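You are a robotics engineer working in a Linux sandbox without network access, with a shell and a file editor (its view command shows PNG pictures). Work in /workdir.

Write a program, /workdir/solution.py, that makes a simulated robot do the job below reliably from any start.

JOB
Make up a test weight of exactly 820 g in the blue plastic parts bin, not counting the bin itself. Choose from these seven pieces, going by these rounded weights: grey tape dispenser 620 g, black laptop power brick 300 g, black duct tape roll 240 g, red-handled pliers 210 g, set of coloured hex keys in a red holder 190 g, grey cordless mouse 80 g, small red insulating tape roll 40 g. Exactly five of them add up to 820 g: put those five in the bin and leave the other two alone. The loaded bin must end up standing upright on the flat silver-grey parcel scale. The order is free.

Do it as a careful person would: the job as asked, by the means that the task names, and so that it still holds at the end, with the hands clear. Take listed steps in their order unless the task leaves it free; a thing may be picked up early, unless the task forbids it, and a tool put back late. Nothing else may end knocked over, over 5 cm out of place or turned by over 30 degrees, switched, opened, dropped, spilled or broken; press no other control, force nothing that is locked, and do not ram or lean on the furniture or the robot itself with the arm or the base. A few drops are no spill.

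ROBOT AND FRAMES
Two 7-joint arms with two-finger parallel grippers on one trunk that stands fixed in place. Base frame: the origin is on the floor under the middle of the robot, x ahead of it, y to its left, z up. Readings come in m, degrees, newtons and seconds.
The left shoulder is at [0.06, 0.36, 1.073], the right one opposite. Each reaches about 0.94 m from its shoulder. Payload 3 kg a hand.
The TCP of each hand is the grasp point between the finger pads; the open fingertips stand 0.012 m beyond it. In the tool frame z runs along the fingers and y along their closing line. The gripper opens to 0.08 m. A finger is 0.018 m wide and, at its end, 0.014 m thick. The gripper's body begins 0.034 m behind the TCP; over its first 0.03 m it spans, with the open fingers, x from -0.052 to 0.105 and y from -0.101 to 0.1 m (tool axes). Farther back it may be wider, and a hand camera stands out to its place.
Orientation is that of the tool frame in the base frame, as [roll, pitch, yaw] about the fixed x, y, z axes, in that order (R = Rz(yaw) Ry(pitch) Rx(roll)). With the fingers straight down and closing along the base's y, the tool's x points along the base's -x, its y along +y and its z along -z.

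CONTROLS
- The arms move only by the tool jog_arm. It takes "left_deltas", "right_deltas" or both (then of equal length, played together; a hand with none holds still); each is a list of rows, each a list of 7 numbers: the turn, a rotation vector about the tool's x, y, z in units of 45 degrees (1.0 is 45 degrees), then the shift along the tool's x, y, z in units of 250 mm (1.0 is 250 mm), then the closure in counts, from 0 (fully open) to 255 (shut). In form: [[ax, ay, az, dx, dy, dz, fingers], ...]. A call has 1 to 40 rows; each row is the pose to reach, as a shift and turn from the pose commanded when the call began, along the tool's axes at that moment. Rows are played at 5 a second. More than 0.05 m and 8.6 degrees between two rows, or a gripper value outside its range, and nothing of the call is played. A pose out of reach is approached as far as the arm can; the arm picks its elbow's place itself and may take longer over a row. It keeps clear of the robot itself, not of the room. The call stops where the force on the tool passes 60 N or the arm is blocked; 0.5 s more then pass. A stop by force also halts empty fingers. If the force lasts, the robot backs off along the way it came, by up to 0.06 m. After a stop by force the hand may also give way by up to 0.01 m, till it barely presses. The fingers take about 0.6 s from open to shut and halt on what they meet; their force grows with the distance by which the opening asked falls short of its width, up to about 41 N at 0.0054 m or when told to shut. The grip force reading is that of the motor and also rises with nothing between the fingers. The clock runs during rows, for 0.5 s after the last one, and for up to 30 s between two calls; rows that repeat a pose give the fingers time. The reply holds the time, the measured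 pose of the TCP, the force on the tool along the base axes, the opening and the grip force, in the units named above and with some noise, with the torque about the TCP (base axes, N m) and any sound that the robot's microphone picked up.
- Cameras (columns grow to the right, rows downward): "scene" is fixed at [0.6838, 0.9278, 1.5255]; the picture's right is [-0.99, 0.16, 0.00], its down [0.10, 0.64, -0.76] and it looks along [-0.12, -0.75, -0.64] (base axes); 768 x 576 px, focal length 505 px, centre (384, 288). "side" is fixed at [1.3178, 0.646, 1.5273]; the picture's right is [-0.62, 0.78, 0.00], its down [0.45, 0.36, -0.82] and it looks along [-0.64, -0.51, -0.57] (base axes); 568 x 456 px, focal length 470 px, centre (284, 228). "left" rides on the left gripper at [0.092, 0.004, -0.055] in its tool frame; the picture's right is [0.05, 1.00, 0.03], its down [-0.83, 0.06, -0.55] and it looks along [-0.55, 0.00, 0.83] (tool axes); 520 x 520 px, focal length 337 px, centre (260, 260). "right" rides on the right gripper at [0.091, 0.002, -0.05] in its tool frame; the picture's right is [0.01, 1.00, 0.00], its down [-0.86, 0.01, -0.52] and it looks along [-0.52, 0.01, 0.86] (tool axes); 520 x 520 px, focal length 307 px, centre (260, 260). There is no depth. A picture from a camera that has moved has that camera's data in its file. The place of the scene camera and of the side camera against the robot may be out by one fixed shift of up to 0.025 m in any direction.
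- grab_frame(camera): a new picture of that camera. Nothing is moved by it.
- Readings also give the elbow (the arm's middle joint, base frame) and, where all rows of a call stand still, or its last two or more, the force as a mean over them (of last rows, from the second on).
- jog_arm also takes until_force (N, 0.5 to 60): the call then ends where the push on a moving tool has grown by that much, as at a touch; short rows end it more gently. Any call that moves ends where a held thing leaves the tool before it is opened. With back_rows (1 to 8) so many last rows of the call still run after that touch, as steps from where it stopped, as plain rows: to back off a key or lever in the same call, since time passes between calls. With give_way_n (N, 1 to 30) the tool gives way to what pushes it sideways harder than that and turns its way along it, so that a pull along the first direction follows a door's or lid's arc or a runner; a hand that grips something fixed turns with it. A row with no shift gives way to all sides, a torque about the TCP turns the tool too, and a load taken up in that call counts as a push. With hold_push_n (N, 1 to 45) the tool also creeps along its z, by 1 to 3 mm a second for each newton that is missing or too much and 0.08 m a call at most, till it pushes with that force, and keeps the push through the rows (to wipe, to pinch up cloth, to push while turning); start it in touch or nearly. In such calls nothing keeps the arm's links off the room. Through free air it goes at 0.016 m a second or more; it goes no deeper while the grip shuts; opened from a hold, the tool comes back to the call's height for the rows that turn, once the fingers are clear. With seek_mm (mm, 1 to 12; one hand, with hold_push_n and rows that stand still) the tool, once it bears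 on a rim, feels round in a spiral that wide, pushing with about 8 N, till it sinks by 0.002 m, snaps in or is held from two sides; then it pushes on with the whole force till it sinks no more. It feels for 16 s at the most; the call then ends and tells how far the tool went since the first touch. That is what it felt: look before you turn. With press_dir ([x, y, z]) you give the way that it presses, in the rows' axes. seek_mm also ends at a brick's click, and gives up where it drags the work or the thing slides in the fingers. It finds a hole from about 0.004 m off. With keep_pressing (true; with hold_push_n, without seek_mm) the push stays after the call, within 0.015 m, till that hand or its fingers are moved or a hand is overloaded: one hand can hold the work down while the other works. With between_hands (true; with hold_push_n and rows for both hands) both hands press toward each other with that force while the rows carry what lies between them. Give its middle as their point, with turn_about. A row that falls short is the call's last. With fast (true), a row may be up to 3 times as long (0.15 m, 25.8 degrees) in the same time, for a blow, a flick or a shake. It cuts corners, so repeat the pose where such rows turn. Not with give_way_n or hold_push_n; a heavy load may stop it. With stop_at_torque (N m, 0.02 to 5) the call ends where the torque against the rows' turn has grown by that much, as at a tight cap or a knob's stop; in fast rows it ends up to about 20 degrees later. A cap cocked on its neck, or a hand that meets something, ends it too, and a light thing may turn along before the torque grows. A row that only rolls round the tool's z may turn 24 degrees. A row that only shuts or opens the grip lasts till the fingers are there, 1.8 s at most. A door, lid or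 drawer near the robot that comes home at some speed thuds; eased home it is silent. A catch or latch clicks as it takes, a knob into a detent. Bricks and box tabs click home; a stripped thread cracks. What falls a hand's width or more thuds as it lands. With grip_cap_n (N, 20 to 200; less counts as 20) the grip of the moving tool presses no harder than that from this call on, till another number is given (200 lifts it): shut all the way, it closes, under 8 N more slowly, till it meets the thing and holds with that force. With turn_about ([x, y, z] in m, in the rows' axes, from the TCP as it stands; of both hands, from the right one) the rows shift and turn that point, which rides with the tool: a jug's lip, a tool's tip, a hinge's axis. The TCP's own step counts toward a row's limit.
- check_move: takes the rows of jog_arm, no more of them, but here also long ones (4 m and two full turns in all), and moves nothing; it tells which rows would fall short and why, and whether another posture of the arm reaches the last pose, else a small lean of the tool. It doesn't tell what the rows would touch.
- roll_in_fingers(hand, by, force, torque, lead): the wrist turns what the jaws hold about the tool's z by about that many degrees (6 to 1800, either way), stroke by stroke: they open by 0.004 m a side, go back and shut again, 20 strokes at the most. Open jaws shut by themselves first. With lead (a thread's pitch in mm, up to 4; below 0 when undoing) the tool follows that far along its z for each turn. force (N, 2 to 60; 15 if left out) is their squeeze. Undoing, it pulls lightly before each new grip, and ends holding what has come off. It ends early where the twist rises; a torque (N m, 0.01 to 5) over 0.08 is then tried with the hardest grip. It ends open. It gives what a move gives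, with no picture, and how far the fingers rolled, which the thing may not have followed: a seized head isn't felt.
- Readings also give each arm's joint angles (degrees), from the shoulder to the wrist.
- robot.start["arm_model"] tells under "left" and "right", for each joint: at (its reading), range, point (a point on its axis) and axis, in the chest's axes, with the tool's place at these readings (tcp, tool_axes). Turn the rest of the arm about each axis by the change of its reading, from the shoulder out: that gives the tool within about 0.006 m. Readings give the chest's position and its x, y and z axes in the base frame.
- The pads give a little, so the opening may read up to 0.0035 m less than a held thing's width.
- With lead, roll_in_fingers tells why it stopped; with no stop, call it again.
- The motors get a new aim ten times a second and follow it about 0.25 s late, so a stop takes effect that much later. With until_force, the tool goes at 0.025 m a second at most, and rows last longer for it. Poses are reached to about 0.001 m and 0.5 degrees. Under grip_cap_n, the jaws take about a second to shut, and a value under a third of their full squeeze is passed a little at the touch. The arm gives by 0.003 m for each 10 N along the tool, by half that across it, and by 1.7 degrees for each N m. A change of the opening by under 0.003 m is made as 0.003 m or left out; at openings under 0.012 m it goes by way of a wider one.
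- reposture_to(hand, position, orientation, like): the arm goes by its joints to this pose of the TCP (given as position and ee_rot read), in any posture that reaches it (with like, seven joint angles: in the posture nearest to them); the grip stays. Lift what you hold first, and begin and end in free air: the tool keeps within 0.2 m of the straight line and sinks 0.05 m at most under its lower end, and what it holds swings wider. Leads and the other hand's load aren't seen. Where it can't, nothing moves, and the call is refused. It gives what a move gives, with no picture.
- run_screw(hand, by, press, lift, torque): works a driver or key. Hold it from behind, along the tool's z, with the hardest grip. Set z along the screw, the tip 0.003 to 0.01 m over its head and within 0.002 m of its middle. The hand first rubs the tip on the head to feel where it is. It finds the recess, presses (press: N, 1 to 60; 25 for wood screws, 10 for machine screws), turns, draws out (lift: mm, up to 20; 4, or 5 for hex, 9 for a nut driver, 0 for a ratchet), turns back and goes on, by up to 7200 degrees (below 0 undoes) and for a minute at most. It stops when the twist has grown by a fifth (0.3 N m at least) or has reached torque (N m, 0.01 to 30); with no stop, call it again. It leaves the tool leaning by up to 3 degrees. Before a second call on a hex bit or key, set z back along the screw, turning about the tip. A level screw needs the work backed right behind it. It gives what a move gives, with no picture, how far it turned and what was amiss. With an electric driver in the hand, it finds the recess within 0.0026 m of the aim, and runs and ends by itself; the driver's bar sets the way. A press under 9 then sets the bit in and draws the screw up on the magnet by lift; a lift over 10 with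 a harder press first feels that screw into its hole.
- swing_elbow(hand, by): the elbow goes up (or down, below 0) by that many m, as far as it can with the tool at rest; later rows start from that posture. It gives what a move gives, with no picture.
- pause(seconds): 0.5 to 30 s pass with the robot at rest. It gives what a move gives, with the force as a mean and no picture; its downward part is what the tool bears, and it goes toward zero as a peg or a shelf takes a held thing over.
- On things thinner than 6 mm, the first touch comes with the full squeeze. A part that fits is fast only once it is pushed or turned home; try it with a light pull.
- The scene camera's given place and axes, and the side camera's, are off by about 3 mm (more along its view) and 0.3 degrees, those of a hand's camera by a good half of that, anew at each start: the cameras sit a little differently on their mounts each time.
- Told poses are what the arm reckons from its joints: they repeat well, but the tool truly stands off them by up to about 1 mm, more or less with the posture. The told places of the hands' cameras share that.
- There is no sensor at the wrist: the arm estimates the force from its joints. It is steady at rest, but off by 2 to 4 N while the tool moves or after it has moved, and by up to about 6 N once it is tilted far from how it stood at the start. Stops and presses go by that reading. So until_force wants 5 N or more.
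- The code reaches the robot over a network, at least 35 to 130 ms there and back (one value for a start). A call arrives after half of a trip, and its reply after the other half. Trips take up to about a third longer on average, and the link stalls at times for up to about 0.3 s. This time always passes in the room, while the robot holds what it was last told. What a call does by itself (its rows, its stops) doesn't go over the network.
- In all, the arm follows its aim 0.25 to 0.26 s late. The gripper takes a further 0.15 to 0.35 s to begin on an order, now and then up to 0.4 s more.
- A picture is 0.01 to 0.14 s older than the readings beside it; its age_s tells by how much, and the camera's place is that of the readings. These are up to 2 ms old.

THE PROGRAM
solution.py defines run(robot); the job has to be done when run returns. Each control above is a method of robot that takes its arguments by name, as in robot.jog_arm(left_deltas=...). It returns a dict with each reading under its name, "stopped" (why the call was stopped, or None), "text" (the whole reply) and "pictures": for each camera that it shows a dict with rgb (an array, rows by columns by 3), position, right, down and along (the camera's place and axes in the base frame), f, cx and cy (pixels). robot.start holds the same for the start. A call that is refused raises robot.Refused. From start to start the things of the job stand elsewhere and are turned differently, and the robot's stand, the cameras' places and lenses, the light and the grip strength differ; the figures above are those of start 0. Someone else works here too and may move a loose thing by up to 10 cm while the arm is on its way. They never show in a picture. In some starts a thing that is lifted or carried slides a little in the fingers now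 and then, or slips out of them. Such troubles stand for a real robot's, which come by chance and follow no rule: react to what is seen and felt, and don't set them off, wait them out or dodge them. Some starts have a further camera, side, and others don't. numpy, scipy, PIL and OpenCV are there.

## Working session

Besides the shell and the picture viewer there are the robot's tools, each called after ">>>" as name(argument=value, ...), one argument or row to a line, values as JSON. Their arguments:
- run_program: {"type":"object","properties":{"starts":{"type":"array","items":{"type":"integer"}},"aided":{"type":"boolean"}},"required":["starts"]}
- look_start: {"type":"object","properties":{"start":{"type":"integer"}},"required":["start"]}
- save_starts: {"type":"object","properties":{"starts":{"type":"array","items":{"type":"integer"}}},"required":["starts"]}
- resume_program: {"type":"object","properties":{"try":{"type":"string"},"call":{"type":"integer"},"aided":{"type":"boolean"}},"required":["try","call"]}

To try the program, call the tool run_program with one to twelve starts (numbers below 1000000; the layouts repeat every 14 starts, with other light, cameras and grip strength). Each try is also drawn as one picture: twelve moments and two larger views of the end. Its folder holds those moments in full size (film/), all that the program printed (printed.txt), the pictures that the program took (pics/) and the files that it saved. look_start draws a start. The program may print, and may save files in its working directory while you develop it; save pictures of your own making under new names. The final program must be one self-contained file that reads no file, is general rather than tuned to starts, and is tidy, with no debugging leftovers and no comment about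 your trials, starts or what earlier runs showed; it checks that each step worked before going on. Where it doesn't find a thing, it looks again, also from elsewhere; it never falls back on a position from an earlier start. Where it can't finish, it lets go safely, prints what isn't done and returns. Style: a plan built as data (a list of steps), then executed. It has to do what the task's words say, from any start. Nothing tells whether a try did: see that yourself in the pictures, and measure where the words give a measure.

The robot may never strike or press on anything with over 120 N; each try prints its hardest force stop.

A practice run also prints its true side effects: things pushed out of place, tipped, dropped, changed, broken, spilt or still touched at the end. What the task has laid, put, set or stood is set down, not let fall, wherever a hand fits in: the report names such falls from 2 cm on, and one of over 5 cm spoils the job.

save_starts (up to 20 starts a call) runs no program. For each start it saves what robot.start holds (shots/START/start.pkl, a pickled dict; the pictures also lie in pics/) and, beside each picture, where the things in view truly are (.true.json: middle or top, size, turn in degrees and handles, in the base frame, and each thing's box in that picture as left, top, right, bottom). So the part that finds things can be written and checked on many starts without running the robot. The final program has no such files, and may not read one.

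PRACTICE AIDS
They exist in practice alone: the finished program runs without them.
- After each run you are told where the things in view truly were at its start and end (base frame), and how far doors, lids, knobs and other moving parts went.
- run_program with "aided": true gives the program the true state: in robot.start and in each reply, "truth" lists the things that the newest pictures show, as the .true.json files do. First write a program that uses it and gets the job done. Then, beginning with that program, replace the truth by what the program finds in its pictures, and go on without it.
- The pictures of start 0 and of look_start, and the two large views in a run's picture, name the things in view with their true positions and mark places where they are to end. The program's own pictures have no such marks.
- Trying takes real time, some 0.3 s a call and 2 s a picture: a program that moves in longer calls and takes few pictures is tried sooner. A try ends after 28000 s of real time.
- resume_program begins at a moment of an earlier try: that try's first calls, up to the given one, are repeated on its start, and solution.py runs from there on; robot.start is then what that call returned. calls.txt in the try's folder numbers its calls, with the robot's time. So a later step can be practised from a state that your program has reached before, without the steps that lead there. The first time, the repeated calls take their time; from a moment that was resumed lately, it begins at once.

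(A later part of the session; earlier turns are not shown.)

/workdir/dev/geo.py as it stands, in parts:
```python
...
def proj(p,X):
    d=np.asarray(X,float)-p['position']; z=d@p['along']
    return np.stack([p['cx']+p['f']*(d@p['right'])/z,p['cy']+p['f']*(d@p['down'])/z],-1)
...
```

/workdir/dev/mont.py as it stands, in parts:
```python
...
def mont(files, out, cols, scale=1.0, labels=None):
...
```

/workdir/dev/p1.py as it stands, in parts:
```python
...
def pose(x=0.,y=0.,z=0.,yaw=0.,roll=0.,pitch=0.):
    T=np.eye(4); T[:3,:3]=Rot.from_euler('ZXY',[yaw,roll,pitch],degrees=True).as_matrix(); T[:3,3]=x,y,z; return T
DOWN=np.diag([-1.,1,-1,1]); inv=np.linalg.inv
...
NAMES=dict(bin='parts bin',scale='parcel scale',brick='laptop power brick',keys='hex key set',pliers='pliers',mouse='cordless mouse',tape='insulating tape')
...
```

```bash
cd /workdir; cat dev/e6.py; echo ------; cat dev/e7.py; echo ------; cat dev/e8.py; echo -----; cat dev/pv.py dev/mont.py dev/geo.py dev/tr.py dev/fit.py
```

```text
# bin frame: +y front, camera over the -x wall
SLOT=dict(brick=(pose(0,-.006,.008),pose(-.033,0,.024,pitch=25)@DOWN,.052),
 keys=(pose(-.012,.062,.012,roll=11),pose(-.02,0,.024,pitch=25)@DOWN,.036),
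 tape=(pose(-.033,.064,.036),pose(0,0,.019,pitch=15)@DOWN,.062),
 mouse=(pose(-.005,-.006,.035),pose(0,0,.019,pitch=15)@DOWN,.059))
def run(robot):
    L,R=Arm(robot,'left'),Arm(robot,'right'); z0=true('bin')[2,3]
    park={a:pose(.45,.40*a.sign,1.15)@DOWN for a in(L,R)}
    try:
        L.move(park[L])
        best=None
        for turn in(90,-90):
          for side in(1,-1):
            G=true('scale')@pose(0,.012,.018,turn); M=np.diag([side,1,1,1.])
            mir=lambda T,M=M,side=side:M@T@np.diag([1,side,1,1.])
            Ps=[G@mir(a@g) for a,g,_ in SLOT.values()]
            for wx in(1,-1):
              for fl in(90,-90):
                g=pose(.0735*wx,0,.105,fl)@DOWN; Q=Ps+[G@g,true('bin')@g]
                c=max(R.stretch(T) for T in Q)+.001*max(abs(R.twist(T)[0]) for T in Q)+.0005*abs(R.twist(Q[-1])[1]-R.twist(Q[-2])[1])+(not all(map(R.ok,Q)))
                if best is None or c<best[0]: best=(c,G,g,mir,side)
        c,G,g,mir,side=best; print('cost',c,side)
        B=true('bin')@g; R.grip(.03); R.move(up(B,.08)); R.move(B,step=.02); R.grip(0); R.show('bin grip'); R.move(up(B,.06),step=.015); R.snap('binheld'); print(TRUTH['parts bin']); R.show('bin up')
        R.move(up(G@g,.042),step=.025); R.snap('binheld'); print(TRUTH['parts bin']); R.move(up(G@g,-.001),step=.005,until_force=10); R.show('bin down'); R.grip(.025); R.move(up(G@g,.15)); R.snap('bin'); print(TRUTH['parts bin'],G[:3,3],heading(G))
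        spot=(.66,-.1)
        def relay(n,w,zg,yaw,sx=0):
            R.move(park[R]); P=true(n); C=[]
            for fl in(0,180):
                for tl in(0,15,-15,30,-30):
                    g=pose(sx,0,zg,fl,pitch=tl)@DOWN
                    for y in ((yaw,yaw+180) if n!='pliers' else (yaw,)):
                        Q=pose(*spot,z0,y)
                        C.append((abs(tl)+.1*abs(L.twist(P@g)[0])+.1*abs(L.twist(Q@g)[0])+1000*(2-L.ok(P@g)-L.ok(Q@g)),len(C),g,Q))
            c,_,g,Q=min(C); print('relay',n,c)
            L.grip(w+.016); L.move(up(P@g,.2)); L.move(up(P@g,.11)); L.snap('pre '+n); L.move(P@g,step=.02); L.grip(0); L.show('grip'); L.move(up(P@g,.07),step=.02); L.snap('held '+n); print(TRUTH[NAMES[n]]['tilt'])
            L.move(up(Q@g,.07)); L.move(up(Q@g,.001),step=.015); L.grip(w+.016); L.move(up(Q@g,.2)); L.snap('post '+n); L.move(park[L])
        for n,(slot,g,w) in SLOT.items():
            T=true('bin')@mir(slot@g)
            relay(n,w,g[2,3]-.003,heading(T@DOWN))
            P=true(n)
            if n=='tape': P=pose(*P[:3,3],heading(T@DOWN))
            elif abs(wrap(heading(P)-heading(T@DOWN)))>90: P=P@pose(yaw=180)
            R.grip(w+.016); R.move(up(P@g,.12)); R.snap('pre '+n); R.move(P@g,step=.02); R.grip(0); R.show('grip'); R.snap('grip '+n); R.move(up(P@g,.175),step=.03); R.snap('held '+n)
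            R.move(up(T,.15)); R.snap('over '+n); rel(n); T=true('bin')@mir(slot@g); R.move(up(T,.13)); R.move(T,step=.005,hold=0,until_force=9); R.show('down'); R.snap('down '+n); rel(n); R.snap('down',cam='scene')
            R.grip(R.gap+.007); R.move(up(R.aim,.04),step=.01,hold=0); R.move(up(T,.2)); R.snap('after '+n); rel(n)
        print('PLIERS at',R.r['t'])
        relay('pliers',.045,.015,-90,-.005)
    finally: pickle.dump(PICS,open('pics.pkl','wb'))
------
def run(robot):
    L,R=Arm(robot,'left'),Arm(robot,'right'); R.snap('x'); R.snap('x',cam='scene'); z0=true('scale')[2,3]
    n='pliers'
    try:
        P=true(n); P[2,3]=z0; print(TRUTH['pliers'])
        g=pose(-.066,0,.0155,0,pitch=-20)@DOWN
        R.grip(.072); R.move(up(P@g,.2)); R.snap('pre '+n); R.move(P@g,step=.02); R.grip(0); R.show('grip'); R.snap('grip '+n)
        tip=pose(.0865,0,0)
        arc=[P@tip@pose(pitch=a)@inv(tip)@g for a in range(5,56,5)]
        R.move(*arc); R.snap('raised'); rel(n)
        R.move(up(R.aim,.17),step=.025); R.snap('held'); rel(n)
        B=true('bin'); at=lambda a,dz:B@pose(0,-.102,.004+dz,-90,pitch=a)@inv(tip)@g
        R.move(at(55,.15)); R.snap('over'); rel(n); R.show('over')
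        R.move(at(55,.012),step=.01); R.snap('in'); rel(n)
        R.move(*[at(a,0.0) for a in (50,45,40,36,33)],step=.005,until_force=8,hold=0); R.snap('down'); rel(n); R.show('down'); print((inv(B)@R.at)[:3,3])
        R.grip(R.gap+.007); R.snap('open'); rel(n); R.move(up(R.aim,.1),step=.02); R.snap('after'); rel(n); rel('mouse')
        R.move(B@pose(0,.0,.2,0)@DOWN); R.snap('after')
        R.read(robot.pause(seconds=20)); rel(n); rel('mouse'); R.snap('end',cam='scene')
    finally: pickle.dump(PICS,open('pics.pkl','wb'))
------
def run(robot):
    L,R=Arm(robot,'left'),Arm(robot,'right'); z0=true('bin')[2,3]
    for a in (L,R):
        p=dict(robot.start['pictures'][a.side]); p.update(tag='start',cam=a.side,tool=a.at.copy(),gap=a.gap,truth=dict(TRUTH)); PICS.append(p)
    try:
        L.move(pose(.5,.4,1.15)@DOWN)
        for x,y,w in ((.6,-.1,0),(.76,-.2,-70),(.6,-.42,0),(.78,-.38,80)):
            R.move(pose(x,y,1.12,w)@DOWN,hold=2); R.snap('survey')
        S=true('scale'); R.move(pose(S[0,3]-.06,S[1,3],z0+.25)@DOWN,hold=2); R.snap('near scale')
        S=true('bin'); R.move(pose(S[0,3]-.03,S[1,3],z0+.28)@DOWN,hold=2); R.snap('near bin')
        R.move(pose(.45,-.4,1.15)@DOWN)
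        for x,y,w in ((.58,.62,0),(.78,.45,-80),(.6,.38,0),(.76,.2,70),(.6,.1,0)):
            L.move(pose(x,y,1.12,w)@DOWN,hold=2); L.snap('survey')
        for n in ('tape','keys','mouse','brick','pliers'):
            P=true(n); C=[]
            for fl in (0,180):
                for tl in (0,15,-15):
                    T=P@pose(0,0,.135,fl,pitch=tl)@DOWN; C.append((abs(tl)+.1*abs(L.twist(T)[0])+1000*(1-L.ok(T)),len(C),T))
            T=min(C)[2]; L.move(up(L.aim,max(0,z0+.25-L.aim[2,3])),up(T,.115),T,hold=2); L.snap('near '+n)
    finally:
        for p in PICS: p['truth']={**TRUTH,**p['truth']}
        pickle.dump(PICS,open('pics.pkl','wb'))
-----
import sys,pickle,glob,re
from mont import mont
def load(n): return pickle.load(open(glob.glob(f'/workdir/runs/{int(n):03d}_*/pics.pkl')[0],'rb'))
if __name__=='__main__':
    P=[(n,i,p) for n in sys.argv[1].split(',') for i,p in enumerate(load(n)) if re.search(sys.argv[2],f"#{i} {p['tag']} {p['cam']}")]
    mont([p['rgb'][...,::-1].copy() for n,i,p in P],'/workdir/view/a.png',int(sys.argv[3]),float(sys.argv[4]),[f"{n} {i} {p['tag']}" for n,i,p in P]); print(len(P))
import sys, numpy as np, cv2
def mont(files, out, cols, scale=1.0, labels=None):
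    ims=[cv2.imread(f) if isinstance(f,str) else f for f in files]
    ims=[cv2.resize(i,None,fx=scale,fy=scale,interpolation=cv2.INTER_AREA if scale<1 else cv2.INTER_CUBIC) if scale!=1 else i.copy() for i in ims]
    h=max(i.shape[0] for i in ims); w=max(i.shape[1] for i in ims)
    rows=(len(ims)+cols-1)//cols
    M=np.zeros((rows*h,cols*w,3),np.uint8)
    for k,i in enumerate(ims):
        if labels: cv2.putText(i,str(labels[k]),(4,16),0,0.5,(0,255,0),1)
        M[k//cols*h:k//cols*h+i.shape[0],k%cols*w:k%cols*w+i.shape[1]]=i
    cv2.imwrite(out,M)
if __name__=='__main__':
    mont(sys.argv[4:],sys.argv[1],int(sys.argv[2]),float(sys.argv[3]),labels=[f[-28:] for f in sys.argv[4:]])
import numpy as np, cv2, pickle
from scipy.spatial.transform import Rotation as Rot
def proj(p,X):
    d=np.asarray(X,float)-p['position']; z=d@p['along']
    return np.stack([p['cx']+p['f']*(d@p['right'])/z,p['cy']+p['f']*(d@p['down'])/z],-1)
def plane(p,o,u,v,ur,vr,res,grid=0.01,off=-0.5):
    us=np.arange(ur[0],ur[1],res); vs=np.arange(vr[0],vr[1],res)
    X=o+us[None,:,None]*u+vs[:,None,None]*v
    uv=(proj(p,X)+off).astype(np.float32)
    im=cv2.remap(np.ascontiguousarray(p['rgb'][...,::-1]),uv[...,0],uv[...,1],cv2.INTER_CUBIC)
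    if grid:
        im=(255*(im/255)**0.6).astype(np.uint8)
        for a in np.arange(np.ceil(ur[0]/grid),ur[1]/grid):
            x=int(round((a*grid-ur[0])/res))
            for b in np.arange(np.ceil(vr[0]/grid),vr[1]/grid):
                y=int(round((b*grid-vr[0])/res)); cv2.circle(im,(x,y),2 if a%5==0 and b%5==0 else 1,(0,0,255) if a==0 or b==0 else (0,255,0),-1)
    return im
import json,glob,pickle,os
def truth(s):
    T={}
    for f in glob.glob(f'/workdir/shots/{s}/pics/*.true.json'):
        for t in json.load(open(f))['things']: T[t['name']]=t
    return T
def start(s): return pickle.load(open(f'/workdir/shots/{s}/start.pkl','rb'))
def allstarts(): return sorted(int(x) for x in os.listdir('/workdir/shots'))
import numpy as np, itertools
from scipy.spatial.transform import Rotation as Rot
from scipy import ndimage as ndi
def edges(V,E,ds=0.003):
    out=[]
    for i,j in E:
        n=max(2,int(np.linalg.norm(V[i]-V[j])/ds)+1); out.append(np.linspace(V[i],V[j],n))
    return np.vstack(out)
def prism(poly,half,ds=0.003):
    n=len(poly); V=np.array([[x,s*half,z] for s in(-1,1) for x,z in poly])
    E=[(i,(i+1)%n) for i in range(n)]+[(n+i,n+(i+1)%n) for i in range(n)]+[(i,n+i) for i in range(n)]
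    return edges(V,E,ds)
def rect(x0,x1,z0,z1): return [(x0,z0),(x1,z0),(x1,z1),(x0,z1)]
def hand(gap):
    P=[prism(rect(-.019,.019,-.034,-.1),.101),prism(rect(-.052,-.028,-.04,-.078),.017),
       prism([(.076,-.060),(.1,-.044),(.113,-.065),(.09,-.08)],.015),prism([(.03,-.087),(.08,-.067),(.08,-.075),(.03,-.095)],.006),
       prism(rect(-.009,.009,.012,-.008),gap/2+.014),prism(rect(-.01,.01,-.018,-.034),gap/2+.026)]
    a=np.linspace(0,2*np.pi,16,endpoint=False)
    P+= [np.c_[.045*np.cos(a),.045*np.sin(a),np.full(16,z)] for z in np.arange(-.106,-.26,-.004)]
    P+=[prism(rect(-.02,.02,-.11,-.14),.025)+[0,.065,0]]
    return np.vstack(P)
def height(x,y,m):
    # x across, y along (+ front)
    ax=np.abs(x); H=np.where((ax<.075)&(np.abs(y)<.1175),.004,0)
    H=np.where((ax<.075+m)&(y>.111-m)&(y<.1175+m),.064,H)
    H=np.where((ax>.071-m)&(ax<.075+m)&(np.abs(y)<.1175+m),.125,H)
    H=np.where((ax<.075+m)&(y<-.105+m)&(y>-.1175-m),.125,H)
    H=np.where((ax>.063-m)&(ax<.075+m)&(y>.112-m)&(y<.1175+m),.125,H)
    return H
DOWN=np.diag([-1.,1,-1])
def ori(yaw,roll,tilt): return Rot.from_euler('ZXY',[yaw,roll,tilt],degrees=True).as_matrix()@DOWN
def zmin(P,R,x,y,m=0.003):
    Q=P@R.T; return (height(Q[:,0]+x,Q[:,1]+y,m)-Q[:,2]).max()
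if __name__=='__main__':
    from scipy.optimize import differential_evolution as de
    P=hand(0.06); print(len(P))
    print('lowest TCP by yaw')
    for yaw in range(0,181,15):
        r=de(lambda v:zmin(P,ori(yaw,v[0],v[1]),v[2],v[3]),[(-45,45),(-60,60),(-.055,.055),(-.1,.1)],maxiter=60,popsize=25,polish=False,seed=1,tol=0)
        print(yaw,round(r.fun,3),np.round(r.x,3))
    print('lowest TCP by place')
    for y in (-.07,-.05,-.03,-.01,.01,.03,.05,.065):
      for x in (0,.015,.035):
        r=de(lambda v:zmin(P,ori(v[2],v[0],v[1]),x,y),[(-45,45),(-60,60),(0,360)],maxiter=60,popsize=25,polish=False,seed=1,tol=0)
        print(x,y,round(r.fun,3),np.round(r.x,0),end=' | ')
      print()
```

```bash
cd /workdir/dev; cat > pv.py <<'EOF'
import sys,pickle,glob,re
from mont import mont
def folder(n):
    n=str(n)
    if '_' in n: a,b=n.split('_'); return glob.glob(f'/workdir/runs/{int(a):03d}_start{b}')[0]
    return glob.glob(f'/workdir/runs/{int(n):03d}_*')[0]
def load(n): return pickle.load(open(folder(n)+'/pics.pkl','rb'))
if __name__=='__main__':
    P=[(n,i,p) for n in sys.argv[1].split(',') for i,p in enumerate(load(n)) if re.search(sys.argv[2],f"#{i} {p['tag']} {p['cam']}")]
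    mont([p['rgb'][...,::-1].copy() for n,i,p in P],'/workdir/view/a.png',int(sys.argv[3]),float(sys.argv[4]),[f"{n} {i} {p['tag']}" for n,i,p in P]); print(len(P))
EOF
python3 pv.py 9_20 . 5 0.7
```

```text
18
```

View /workdir/view/a.png

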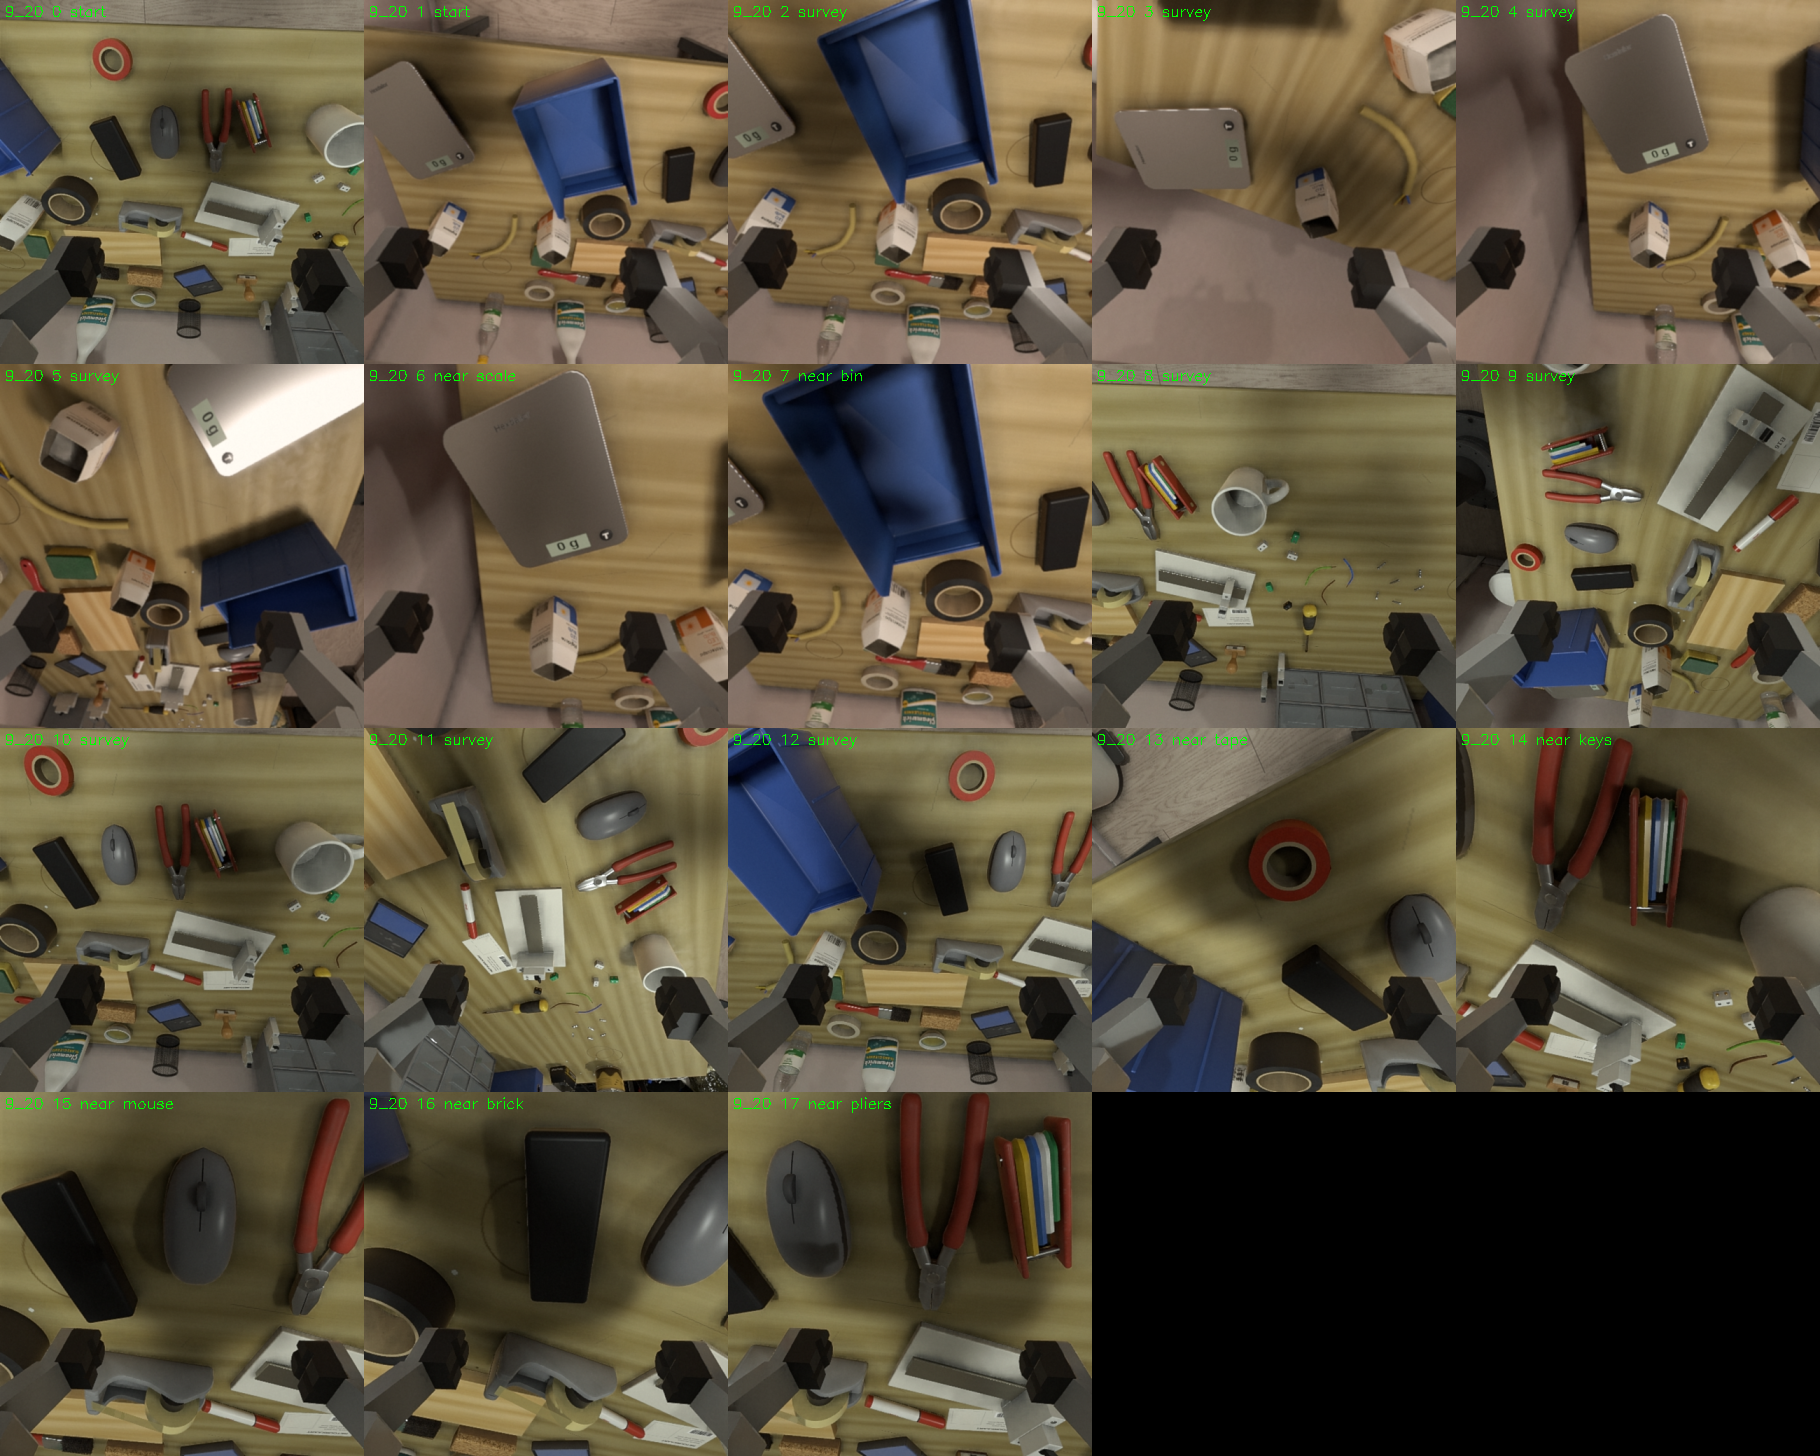

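>>> run_program(
  starts=[28,30,32,33,35,37,41],
  aided=true,
)

```text
start 28: the program ran to its end; ended at 61 s after 34 calls; force stops 0; side effects: none; picture: runs/010_start28/film.png
truly, at the start (base frame, m): laptop power brick middle [0.651, 0.527, 0.797], turned 94.0 degrees; parts bin middle [0.703, -0.151, 0.846], turned 113.0 degrees; hex key set middle [0.692, 0.223, 0.798], turned 176.0 degrees; pliers middle [0.731, 0.37, 0.791], turned 67.0 degrees; cordless mouse middle [0.82, 0.117, 0.802], turned 42.0 degrees; insulating tape middle [0.681, 0.09, 0.793], turned -102.0 degrees; parcel scale middle [0.827, -0.428, 0.793], turned -172.0 degrees
truly, at the end (base frame, m): laptop power brick middle [0.651, 0.527, 0.797], turned 94.0 degrees; parts bin middle [0.703, -0.151, 0.846], turned 113.0 degrees; hex key set middle [0.692, 0.223, 0.798], turned 176.0 degrees; pliers middle [0.731, 0.37, 0.791], turned 67.0 degrees; cordless mouse middle [0.82, 0.117, 0.802], turned 42.0 degrees; insulating tape middle [0.681, 0.09, 0.793], turned -102.0 degrees; parcel scale middle [0.827, -0.428, 0.793], turned -172.0 degrees; sixteen amp breaker lever middle [0.904, 0.455, 0.868], turned to -35.0 degrees (shut -35.0, open 35.0); sixteen amp breaker middle [0.914, 0.455, 0.83], turned -2.0 degrees; breaker rail board middle [0.912, 0.395, 0.792], turned -2.0 degrees; screw terminal middle [0.774, 0.59, 0.791], turned -85.0 degrees; screw terminal middle [0.876, 0.558, 0.791], turned -85.0 degrees; tape dispenser middle [0.926, 0.172, 0.82], turned 113.0 degrees; screw terminal middle [0.811, 0.645, 0.791], turned -44.0 degrees; screw terminal middle [0.892, 0.616, 0.791], turned -141.0 degrees; green wire end middle [0.863,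 0.672, 0.785], turned 173.0 degrees
truly, parts that move: parcel scale tare button slides from 0 (shut) to 2 (open) mm: -0 at the start, -0 to -0 on the way, -0 at the end; sixteen amp breaker lever turns from -35 (shut) to 35 (open) degrees: -35 at the start, -35 to -35 on the way, -35 at the end

start 30: the program ran to its end; ended at 62 s after 34 calls; force stops 0; side effects: none; picture: runs/010_start30/film.png
truly, at the start (base frame, m): laptop power brick middle [0.696, 0.188, 0.789], turned -148.0 degrees; parts bin middle [0.708, -0.163, 0.837], turned 2.0 degrees; hex key set middle [0.816, 0.076, 0.789], turned 31.0 degrees; pliers middle [0.709, 0.292, 0.783], turned 3.0 degrees; cordless mouse middle [0.773, 0.486, 0.793], turned 2.0 degrees; insulating tape middle [0.654, 0.047, 0.784], turned -31.0 degrees; parcel scale middle [0.663, -0.484, 0.784], turned -88.0 degrees
truly, at the end (base frame, m): laptop power brick middle [0.696, 0.188, 0.789], turned -148.0 degrees; parts bin middle [0.708, -0.163, 0.837], turned 2.0 degrees; hex key set middle [0.816, 0.076, 0.789], turned 31.0 degrees; pliers middle [0.709, 0.292, 0.783], turned 3.0 degrees; cordless mouse middle [0.773, 0.486, 0.793], turned 2.0 degrees; insulating tape middle [0.654, 0.047, 0.784], turned -31.0 degrees; parcel scale middle [0.663, -0.484, 0.784], turned -88.0 degrees; sixteen amp breaker lever middle [0.875, 0.376, 0.859], turned to -35.0 degrees (shut -35.0, open 35.0); sixteen amp breaker middle [0.885, 0.378, 0.821], turned 13.0 degrees; breaker rail board middle [0.899, 0.32, 0.784], turned 13.0 degrees; screw terminal middle [0.877, 0.496, 0.782], turned -3.0 degrees; tape dispenser middle [0.951, 0.11, 0.811], turned 84.0 degrees; screw terminal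 middle [0.916, 0.55, 0.782], turned -123.0 degrees; screw terminal middle [0.991, 0.469, 0.782], turned 19.0 degrees; screw terminal middle [0.9, 0.598, 0.782], turned -116.0 degrees; marker pen middle [1.08, 0.245, 0.784], turned 118.0 degrees
truly, parts that move: parcel scale tare button slides from 0 (shut) to 2 (open) mm: -0 at the start, -0 to -0 on the way, -0 at the end; sixteen amp breaker lever turns from -35 (shut) to 35 (open) degrees: -35 at the start, -35 to -35 on the way, -35 at the end

start 32: the program ran to its end; ended at 67 s after 34 calls; force stops 0; side effects: none; picture: runs/010_start32/film.png
truly, at the start (base frame, m): laptop power brick middle [0.721, 0.437, 0.797], turned -120.0 degrees; parts bin middle [0.708, -0.223, 0.846], turned 2.0 degrees; hex key set middle [0.839, 0.051, 0.797], turned -104.0 degrees; pliers middle [0.716, 0.234, 0.791], turned -162.0 degrees; cordless mouse middle [0.708, 0.15, 0.801], turned -80.0 degrees; insulating tape middle [0.656, 0.029, 0.793], turned 19.0 degrees; parcel scale middle [0.737, -0.49, 0.792], turned -56.0 degrees; sixteen amp breaker lever middle [0.901, 0.384, 0.867], turned to -35.0 degrees (shut -35.0, open 35.0)
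truly, at the end (base frame, m): laptop power brick middle [0.721, 0.437, 0.797], turned -120.0 degrees; parts bin middle [0.708, -0.223, 0.846], turned 2.0 degrees; hex key set middle [0.839, 0.051, 0.797], turned -104.0 degrees; pliers middle [0.716, 0.234, 0.791], turned -162.0 degrees; cordless mouse middle [0.708, 0.15, 0.801], turned -80.0 degrees; insulating tape middle [0.656, 0.029, 0.793], turned 19.0 degrees; parcel scale middle [0.737, -0.49, 0.792], turned -56.0 degrees; sixteen amp breaker lever middle [0.901, 0.384, 0.867], turned to -35.0 degrees (shut -35.0, open 35.0); sixteen amp breaker middle [0.91, 0.387, 0.829], turned 16.0 degrees; breaker rail board middle [0.927, 0.329, 0.792], turned 16.0 degrees; tape dispenser middle [0.931, 0.09, 0.819], turned 71.0 degrees; screw terminal middle [0.82, 0.489, 0.79], turned -42.0 degrees; screw terminal middle [0.81, 0.545, 0.79], turned -22.0 degrees; screw terminal middle [0.952, 0.507, 0.79], turned -5.0 degrees; marker pen middle [1.078, 0.283, 0.792], turned 107.0 degrees; duct tape middle [0.909, -0.098, 0.807], turned 47.0 degrees
truly, parts that move: sixteen amp breaker lever turns from -35 (shut) to 35 (open) degrees: -35 at the start, -35 to -35 on the way, -35 at the end; parcel scale tare button slides from 0 (shut) to 2 (open) mm: -0 at the start, -0 to -0 on the way, -0 at the end
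  STOP left None 0.1295 [('left hand out of reach, approached as far as the arm can', 'row 10 (row 10: the arm is stretched; short by 0.017 m and 5.0 degrees)')]

start 33: the program ran to its end; ended at 59 s after 34 calls; force stops 0; side effects: none; picture: runs/010_start33/film.png
truly, at the start (base frame, m): laptop power brick middle [0.683, 0.465, 0.785], turned 0.0 degrees; parts bin middle [0.654, -0.197, 0.834], turned 107.0 degrees; hex key set middle [0.807, -0.01, 0.786], turned 107.0 degrees; pliers middle [0.705, 0.237, 0.779], turned 90.0 degrees; cordless mouse middle [0.78, 0.157, 0.79], turned 170.0 degrees; insulating tape middle [0.614, -0.061, 0.781], turned 72.0 degrees; parcel scale middle [0.734, -0.456, 0.781], turned 8.0 degrees
truly, at the end (base frame, m): laptop power brick middle [0.683, 0.465, 0.785], turned 0.0 degrees; parts bin middle [0.654, -0.197, 0.834], turned 107.0 degrees; hex key set middle [0.807, -0.01, 0.786], turned 107.0 degrees; pliers middle [0.705, 0.237, 0.779], turned 90.0 degrees; cordless mouse middle [0.78, 0.157, 0.79], turned 170.0 degrees; insulating tape middle [0.614, -0.061, 0.781], turned 72.0 degrees; parcel scale middle [0.734, -0.456, 0.781], turned 8.0 degrees; breaker rail board middle [0.89, 0.364, 0.78], turned -38.0 degrees; tape dispenser middle [0.907, 0.117, 0.808], turned 33.0 degrees; sixteen amp breaker lever middle [0.919, 0.417, 0.856], turned to -35.0 degrees (shut -35.0, open 35.0); sixteen amp breaker middle [0.927, 0.411, 0.818], turned -38.0 degrees; marker pen middle [1.055, 0.286, 0.781], turned 86.0 degrees; screw terminal middle [0.855, 0.567, 0.779], turned -30.0 degrees; mug middle [0.686, 0.674, 0.819], turned 13.0 degrees
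truly, parts that move: parcel scale tare button slides from 0 (shut) to 2 (open) mm: -0 at the start, -0 to -0 on the way, -0 at the end; sixteen amp breaker lever turns from -35 (shut) to 35 (open) degrees: -35 at the start, -35 to -35 on the way, -35 at the end
  STOP left None 0.1288 [('left hand out of reach, approached as far as the arm can', 'row 8 (row 8: the arm is stretched; short by 0.025 m and 4.0 degrees)')]

start 35: the program ran to its end; ended at 58 s after 34 calls; force stops 0; side effects: none; picture: runs/010_start35/film.png
truly, at the start (base frame, m): laptop power brick middle [0.735, 0.161, 0.789], turned 179.0 degrees; parts bin middle [0.634, -0.11, 0.838], turned -104.0 degrees; hex key set middle [0.682, 0.235, 0.789], turned 4.0 degrees; pliers middle [0.669, 0.321, 0.783], turned 7.0 degrees; cordless mouse middle [0.648, 0.48, 0.793], turned -144.0 degrees; insulating tape middle [0.598, 0.112, 0.785], turned -62.0 degrees; parcel scale middle [0.737, -0.399, 0.784], turned -17.0 degrees; duct tape middle [0.883, -0.003, 0.799], turned -1.0 degrees
truly, at the end (base frame, m): laptop power brick middle [0.735, 0.161, 0.789], turned 179.0 degrees; parts bin middle [0.634, -0.11, 0.838], turned -104.0 degrees; hex key set middle [0.682, 0.235, 0.789], turned 4.0 degrees; pliers middle [0.669, 0.321, 0.783], turned 7.0 degrees; cordless mouse middle [0.648, 0.48, 0.793], turned -144.0 degrees; insulating tape middle [0.598, 0.112, 0.785], turned -62.0 degrees; parcel scale middle [0.737, -0.399, 0.784], turned -17.0 degrees; tape dispenser middle [0.862, 0.216, 0.811], turned 108.0 degrees; breaker rail board middle [0.867, 0.449, 0.784], turned -12.0 degrees; sixteen amp breaker lever middle [0.87, 0.51, 0.859], turned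 to -35.0 degrees (shut -35.0, open 35.0); sixteen amp breaker middle [0.88, 0.508, 0.822], turned -12.0 degrees; screw terminal middle [0.768, 0.61, 0.782], turned -44.0 degrees; marker pen middle [0.999, 0.393, 0.784], turned 51.0 degrees; duct tape middle [0.883, -0.003, 0.799], turned -1.0 degrees; return card middle [1.014, 0.511, 0.776], turned -81.0 degrees; pen pot middle [0.573, 0.732, 0.824], turned -139.0 degrees
truly, parts that move: parcel scale tare button slides from 0 (shut) to 2 (open) mm: -0 at the start, -0 to -0 on the way, -0 at the end; sixteen amp breaker lever turns from -35 (shut) to 35 (open) degrees: -35 at the start, -35 to -35 on the way, -35 at the end

start 37: the program ran to its end; ended at 69 s after 34 calls; force stops 0; side effects: none; picture: runs/010_start37/film.png
truly, at the start (base frame, m): laptop power brick middle [0.73, 0.466, 0.785], turned 12.0 degrees; parts bin middle [0.7, -0.162, 0.834], turned -169.0 degrees; hex key set middle [0.819, 0.099, 0.786], turned 162.0 degrees; pliers middle [0.776, 0.34, 0.779], turned -113.0 degrees; cordless mouse middle [0.655, 0.148, 0.79], turned 133.0 degrees; insulating tape middle [0.606, 0.018, 0.781], turned 66.0 degrees; parcel scale middle [0.732, -0.445, 0.781], turned 102.0 degrees
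truly, at the end (base frame, m): laptop power brick middle [0.73, 0.466, 0.785], turned 12.0 degrees; parts bin middle [0.7, -0.162, 0.834], turned -169.0 degrees; hex key set middle [0.819, 0.099, 0.786], turned 162.0 degrees; pliers middle [0.776, 0.34, 0.779], turned -113.0 degrees; cordless mouse middle [0.655, 0.148, 0.79], turned 133.0 degrees; insulating tape middle [0.606, 0.018, 0.781], turned 66.0 degrees; parcel scale middle [0.732, -0.445, 0.781], turned 102.0 degrees; sixteen amp breaker lever middle [0.9, 0.402, 0.856], turned to -35.0 degrees (shut -35.0, open 35.0); sixteen amp breaker middle [0.91, 0.404, 0.818], turned 9.0 degrees; breaker rail board middle [0.92, 0.344, 0.78], turned 9.0 degrees; screw terminal middle [0.824, 0.532, 0.779], turned -95.0 degrees; screw terminal middle [0.897, 0.545, 0.779], turned -89.0 degrees; marker pen middle [1.034, 0.308, 0.781], turned 100.0 degrees; screw terminal middle [0.794, 0.598, 0.779], turned -50.0 degrees; tape dispenser middle [0.939, 0.129, 0.808], turned 82.0 degrees; mug middle [0.637, 0.62, 0.819], turned 102.0 degrees
truly, parts that move: parcel scale tare button slides from 0 (shut) to 2 (open) mm: -0 at the start, -0 to -0 on the way, -0 at the end; sixteen amp breaker lever turns from -35 (shut) to 35 (open) degrees: -35 at the start, -35 to -35 on the way, -35 at the end

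start 41: the program crashed; ended at 0 s after 1 calls; force stops 0; side effects: none; picture: runs/010_start41/film.png
truly, at the start (base frame, m): laptop power brick middle [0.675, 0.425, 0.79], turned 53.0 degrees; parts bin middle [0.639, -0.143, 0.838], turned -151.0 degrees; hex key set middle [0.705, 0.15, 0.79], turned -99.0 degrees; pliers middle [0.721, 0.272, 0.784], turned 8.0 degrees; cordless mouse middle [0.785, 0.08, 0.794], turned -47.0 degrees; insulating tape middle [0.596, 0.104, 0.785], turned -110.0 degrees; parcel scale middle [0.607, -0.444, 0.785], turned -104.0 degrees
truly, at the end (base frame, m): laptop power brick middle [0.675, 0.425, 0.79], turned 53.0 degrees; parts bin middle [0.639, -0.143, 0.838], turned -151.0 degrees; hex key set middle [0.705, 0.15, 0.79], turned -99.0 degrees; pliers middle [0.721, 0.272, 0.784], turned 8.0 degrees; cordless mouse middle [0.785, 0.08, 0.794], turned -47.0 degrees; insulating tape middle [0.596, 0.104, 0.785], turned -110.0 degrees; parcel scale middle [0.607, -0.444, 0.785], turned -104.0 degrees
Traceback (most recent call last):
  File "solution.py", line 58, in run
    L.move(pose(.5,.4,1.15)@DOWN)
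    ~~~~~~^^^^^^^^^^^^^^^^^^^^^^^
  File "solution.py", line 36, in move
    r=s.robot.jog_arm(**{s.side+'_deltas':[[*(Rot.from_matrix(d[:3,:3]).as_rotvec(degrees=True)/45).tolist(),*(d[:3,3]/.25).tolist(),s.closure] for d in D]},**kw); s.read(r); s.aim=s.aim@D[-1]
Refused: -1 is not a number from 0 to 255
```

```bash
cd /workdir/dev; cat > data.py <<'EOF'
import pickle,glob,numpy as np
from p1 import pose,NAMES,inv,wrap,heading,DOWN
RUNS=[d for d in sorted(glob.glob('/workdir/runs/009_*')+glob.glob('/workdir/runs/010_*')) if 'start41' not in d]
def pics(d): return pickle.load(open(d+'/pics.pkl','rb'))
def tpose(p,n):
    t=p['truth'][NAMES[n]]; return pose(*t['centre'][:2],t['centre'][2]-t['size'][2]/2,t['yaw']+dict(bin=180,mouse=90).get(n,0))
EOF
cat > c1.py <<'EOF'
from data import *
from geo import proj
import cv2
def samp(p,X):
    uv=proj(p,X); ok=(uv[:,0]>2)&(uv[:,0]<517)&(uv[:,1]>2)&(uv[:,1]<330)
    uv=uv[ok].astype(int); return p['sm'][uv[:,1],uv[:,0]]
def grid(a,b,z,n=7): return np.array([[x,y,z,1] for x in np.linspace(*a,n) for y in np.linspace(*b,n)])
def f(c):
    c=np.log(np.asarray(c,float)+2); return np.stack([c[...,0]-c[...,1],c[...,2]-c[...,1],c[...,1]],-1)
a=np.linspace(0,6.28,30)
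PT=dict(brick=grid((-.05,.05),(-.018,.018),.028),mouse=grid((-.03,.03),(-.015,.015),.03),scale=grid((-.07,.07),(-.06,.09),.018),tape=np.c_[.025*np.cos(a),.025*np.sin(a),a*0+.019,a*0+1],bin=grid((-.06,.06),(-.1,.1),.06))
for d in RUNS:
    P=pics(d)
    for cam in('left','right'):
        S={k:[] for k in ['fing','table',*PT]}
        for p in P:
            if p['cam']!=cam or p['tag'] not in('start','survey'): continue
            p['sm']=cv2.GaussianBlur(p['rgb'].astype(np.float32),(0,0),1)
            z0=tpose(p,'bin')[2,3]
            S['table'].append(samp(p,grid((.6,.85),(-.4,.6),z0,30)[:,:3]))
            S['fing'].append(samp(p,np.zeros((0,3))))
            X=np.array([[.009,s*.055,z,1] for s in(-1,1) for z in (-.012,-.015,-.018)])@p['tool'].T
            uv=proj(p,X[:,:3]).astype(int); ok=(uv>=0).all(1)&(uv<520).all(1); S['fing'].append(p['sm'][uv[ok,1],uv[ok,0]])
            for n in PT: S[n].append(samp(p,(PT[n]@tpose(p,n).T)[:,:3]))
        print(d[-7:],cam[0],end=' ')
        for k in S:
            c=np.vstack(S[k])
            print(k,'%5.2f %5.2f %3.1f'%tuple(np.median(f(c),0)) if len(c) else ' '*15,end='|')
        print()
EOF
python3 c1.py
```

```text
start15 l fing  0.06 -0.07 4.4|table  0.25 -0.47 4.6|brick  0.07 -0.06 3.4|mouse  0.04 -0.02 4.6|scale                |tape  1.07 -0.22 4.0|bin -0.42  0.57 4.0|
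start15 r fing  0.10 -0.07 4.7|table  0.14 -0.14 4.3|brick  0.13 -0.07 3.4|mouse                |scale  0.14 -0.12 4.6|tape  1.15 -0.52 4.1|bin -0.26  0.63 3.7|
start17 l fing  0.09 -0.06 4.4|table  0.22 -0.71 4.8|brick  0.08 -0.03 3.4|mouse  0.05  0.01 4.6|scale                |tape  1.17  0.01 4.0|bin -0.12  0.41 4.2|
start17 r fing  0.00 -0.07 4.4|table  0.11 -0.29 4.2|brick  0.03 -0.05 3.2|mouse -0.01 -0.01 4.4|scale  0.05 -0.09 4.2|tape  0.94  0.03 3.9|bin -0.47  0.54 3.7|
start20 l fing  0.02 -0.10 4.3|table  0.08 -0.40 4.6|brick  0.01 -0.06 3.4|mouse -0.02 -0.02 4.6|scale                |tape  0.85 -0.28 4.2|bin -0.36  0.57 4.0|
start20 r fing  0.08 -0.09 4.6|table  0.17 -0.39 4.5|brick  0.11 -0.09 3.4|mouse  0.09 -0.10 4.2|scale  0.13 -0.14 4.6|tape  0.87 -0.23 4.2|bin -0.29  0.46 3.9|
start22 l fing  0.09 -0.08 4.5|table  0.23 -0.25 4.9|brick  0.08 -0.04 3.6|mouse  0.04  0.00 4.6|scale                |tape  1.08 -0.36 4.0|bin -0.04  0.39 4.2|
start22 r fing  0.04 -0.08 4.5|table  0.06 -0.08 4.5|brick                |mouse  0.01 -0.01 4.7|scale  0.08 -0.13 4.4|tape  0.86 -0.24 4.4|bin -0.30  0.61 3.8|
start24 l fing  0.03 -0.14 4.6|table  0.26 -0.39 5.0|brick  0.02 -0.10 3.8|mouse -0.02 -0.06 4.8|scale                |tape  1.11 -0.23 4.1|bin -0.51  0.55 4.5|
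start24 r fing  0.13 -0.05 5.0|table  0.15  0.00 4.5|brick  0.14 -0.03 3.8|mouse                |scale  0.17 -0.09 4.7|tape  1.10 -0.03 4.3|bin -0.34  0.59 4.0|
start25 l fing -0.01 -0.03 4.4|table  0.19 -0.11 4.8|brick  0.00  0.01 3.3|mouse -0.05  0.05 4.6|scale                |tape  1.11 -0.12 3.9|bin -0.47  0.61 4.3|
start25 r fing                |table  0.04 -0.04 4.3|brick -0.01 -0.01 3.4|mouse  0.12 -0.07 4.6|scale  0.03 -0.03 4.6|tape  0.97 -0.03 4.0|bin -0.36  0.55 3.8|
start26 l fing  0.04 -0.01 4.4|table  0.21 -0.22 4.8|brick  0.02  0.05 3.3|mouse  0.01  0.06 4.7|scale  0.06 -0.02 4.4|tape  0.93 -0.06 4.0|bin -0.36  0.59 4.0|
start26 r fing  0.03 -0.07 4.6|table  0.11 -0.14 4.4|brick  0.05 -0.03 3.4|mouse                |scale  0.09 -0.11 4.4|tape  0.90 -0.11 4.2|bin -0.35  0.52 4.0|
start28 l fing  0.05 -0.12 4.4|table  0.15 -0.52 4.8|brick  0.05 -0.07 3.4|mouse  0.02 -0.04 4.5|scale                |tape  1.18 -0.43 3.8|bin -0.31  0.52 4.1|
start28 r fing  0.11 -0.06 4.8|table  0.20 -0.20 4.5|brick                |mouse  0.09 -0.01 4.7|scale  0.16 -0.10 4.5|tape  1.08 -0.02 4.0|bin -0.28  0.49 3.8|
start30 l fing  0.09 -0.10 4.6|table  0.16 -0.36 5.0|brick  0.08 -0.07 3.7|mouse  0.06 -0.04 4.8|scale                |tape  1.08 -0.04 4.2|bin -0.34  0.44 4.4|
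start30 r fing -0.03 -0.12 4.8|table  0.05 -0.27 4.7|brick -0.02 -0.11 3.6|mouse                |scale  0.01 -0.14 4.7|tape  0.96  0.10 4.3|bin -0.52  0.39 4.3|
start32 l fing -0.02 -0.12 4.4|table  0.23 -0.32 4.9|brick -0.03 -0.07 3.6|mouse -0.04 -0.05 4.6|scale                |tape  1.05 -0.29 3.9|bin -0.24  0.41 4.1|
start32 r fing  0.06 -0.05 4.5|table  0.09  0.01 4.4|brick                |mouse  0.02  0.02 4.8|scale  0.08 -0.07 4.5|tape  0.98 -0.07 4.2|bin -0.37  0.59 3.8|
start33 l fing  0.13 -0.09 4.2|table  0.40 -0.17 4.6|brick  0.12 -0.04 3.3|mouse  0.09 -0.02 4.3|scale                |tape  1.25  0.13 3.7|bin -0.16  0.37 3.9|
start33 r fing  0.10 -0.10 4.4|table  0.19 -0.13 4.4|brick                |mouse  0.08 -0.02 4.7|scale  0.14 -0.12 4.3|tape  0.98 -0.03 4.0|bin -0.33  0.55 3.7|
start35 l fing  0.17  0.03 4.4|table  0.22 -0.26 4.7|brick  0.15  0.06 3.3|mouse  0.13  0.10 4.5|scale                |tape  1.01  0.07 4.0|bin -0.27  0.60 4.2|
start35 r fing  0.10 -0.03 4.6|table  0.16 -0.14 4.3|brick  0.12 -0.02 3.2|mouse                |scale  0.15 -0.09 4.3|tape  1.05 -0.12 4.0|bin -0.24  0.55 3.7|
start37 l fing  0.01 -0.11 4.4|table  0.12 -0.38 4.9|brick -0.01 -0.06 3.5|mouse -0.03 -0.04 4.6|scale                |tape  1.18 -0.39 3.7|bin -0.48  0.61 4.2|
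start37 r fing  0.10 -0.10 4.7|table  0.12 -0.09 4.5|brick                |mouse  0.07 -0.04 4.9|scale  0.13 -0.15 4.6|tape  0.93 -0.32 4.4|bin -0.26  0.57 4.0|
```

```bash
cd /workdir/dev; python3 pv.py 9_15,9_17,9_22,9_24,9_25,9_26,10_28,10_30,10_32,10_33,10_35,10_37 '#(2|10) ' 6 0.6
```

```text
24
```

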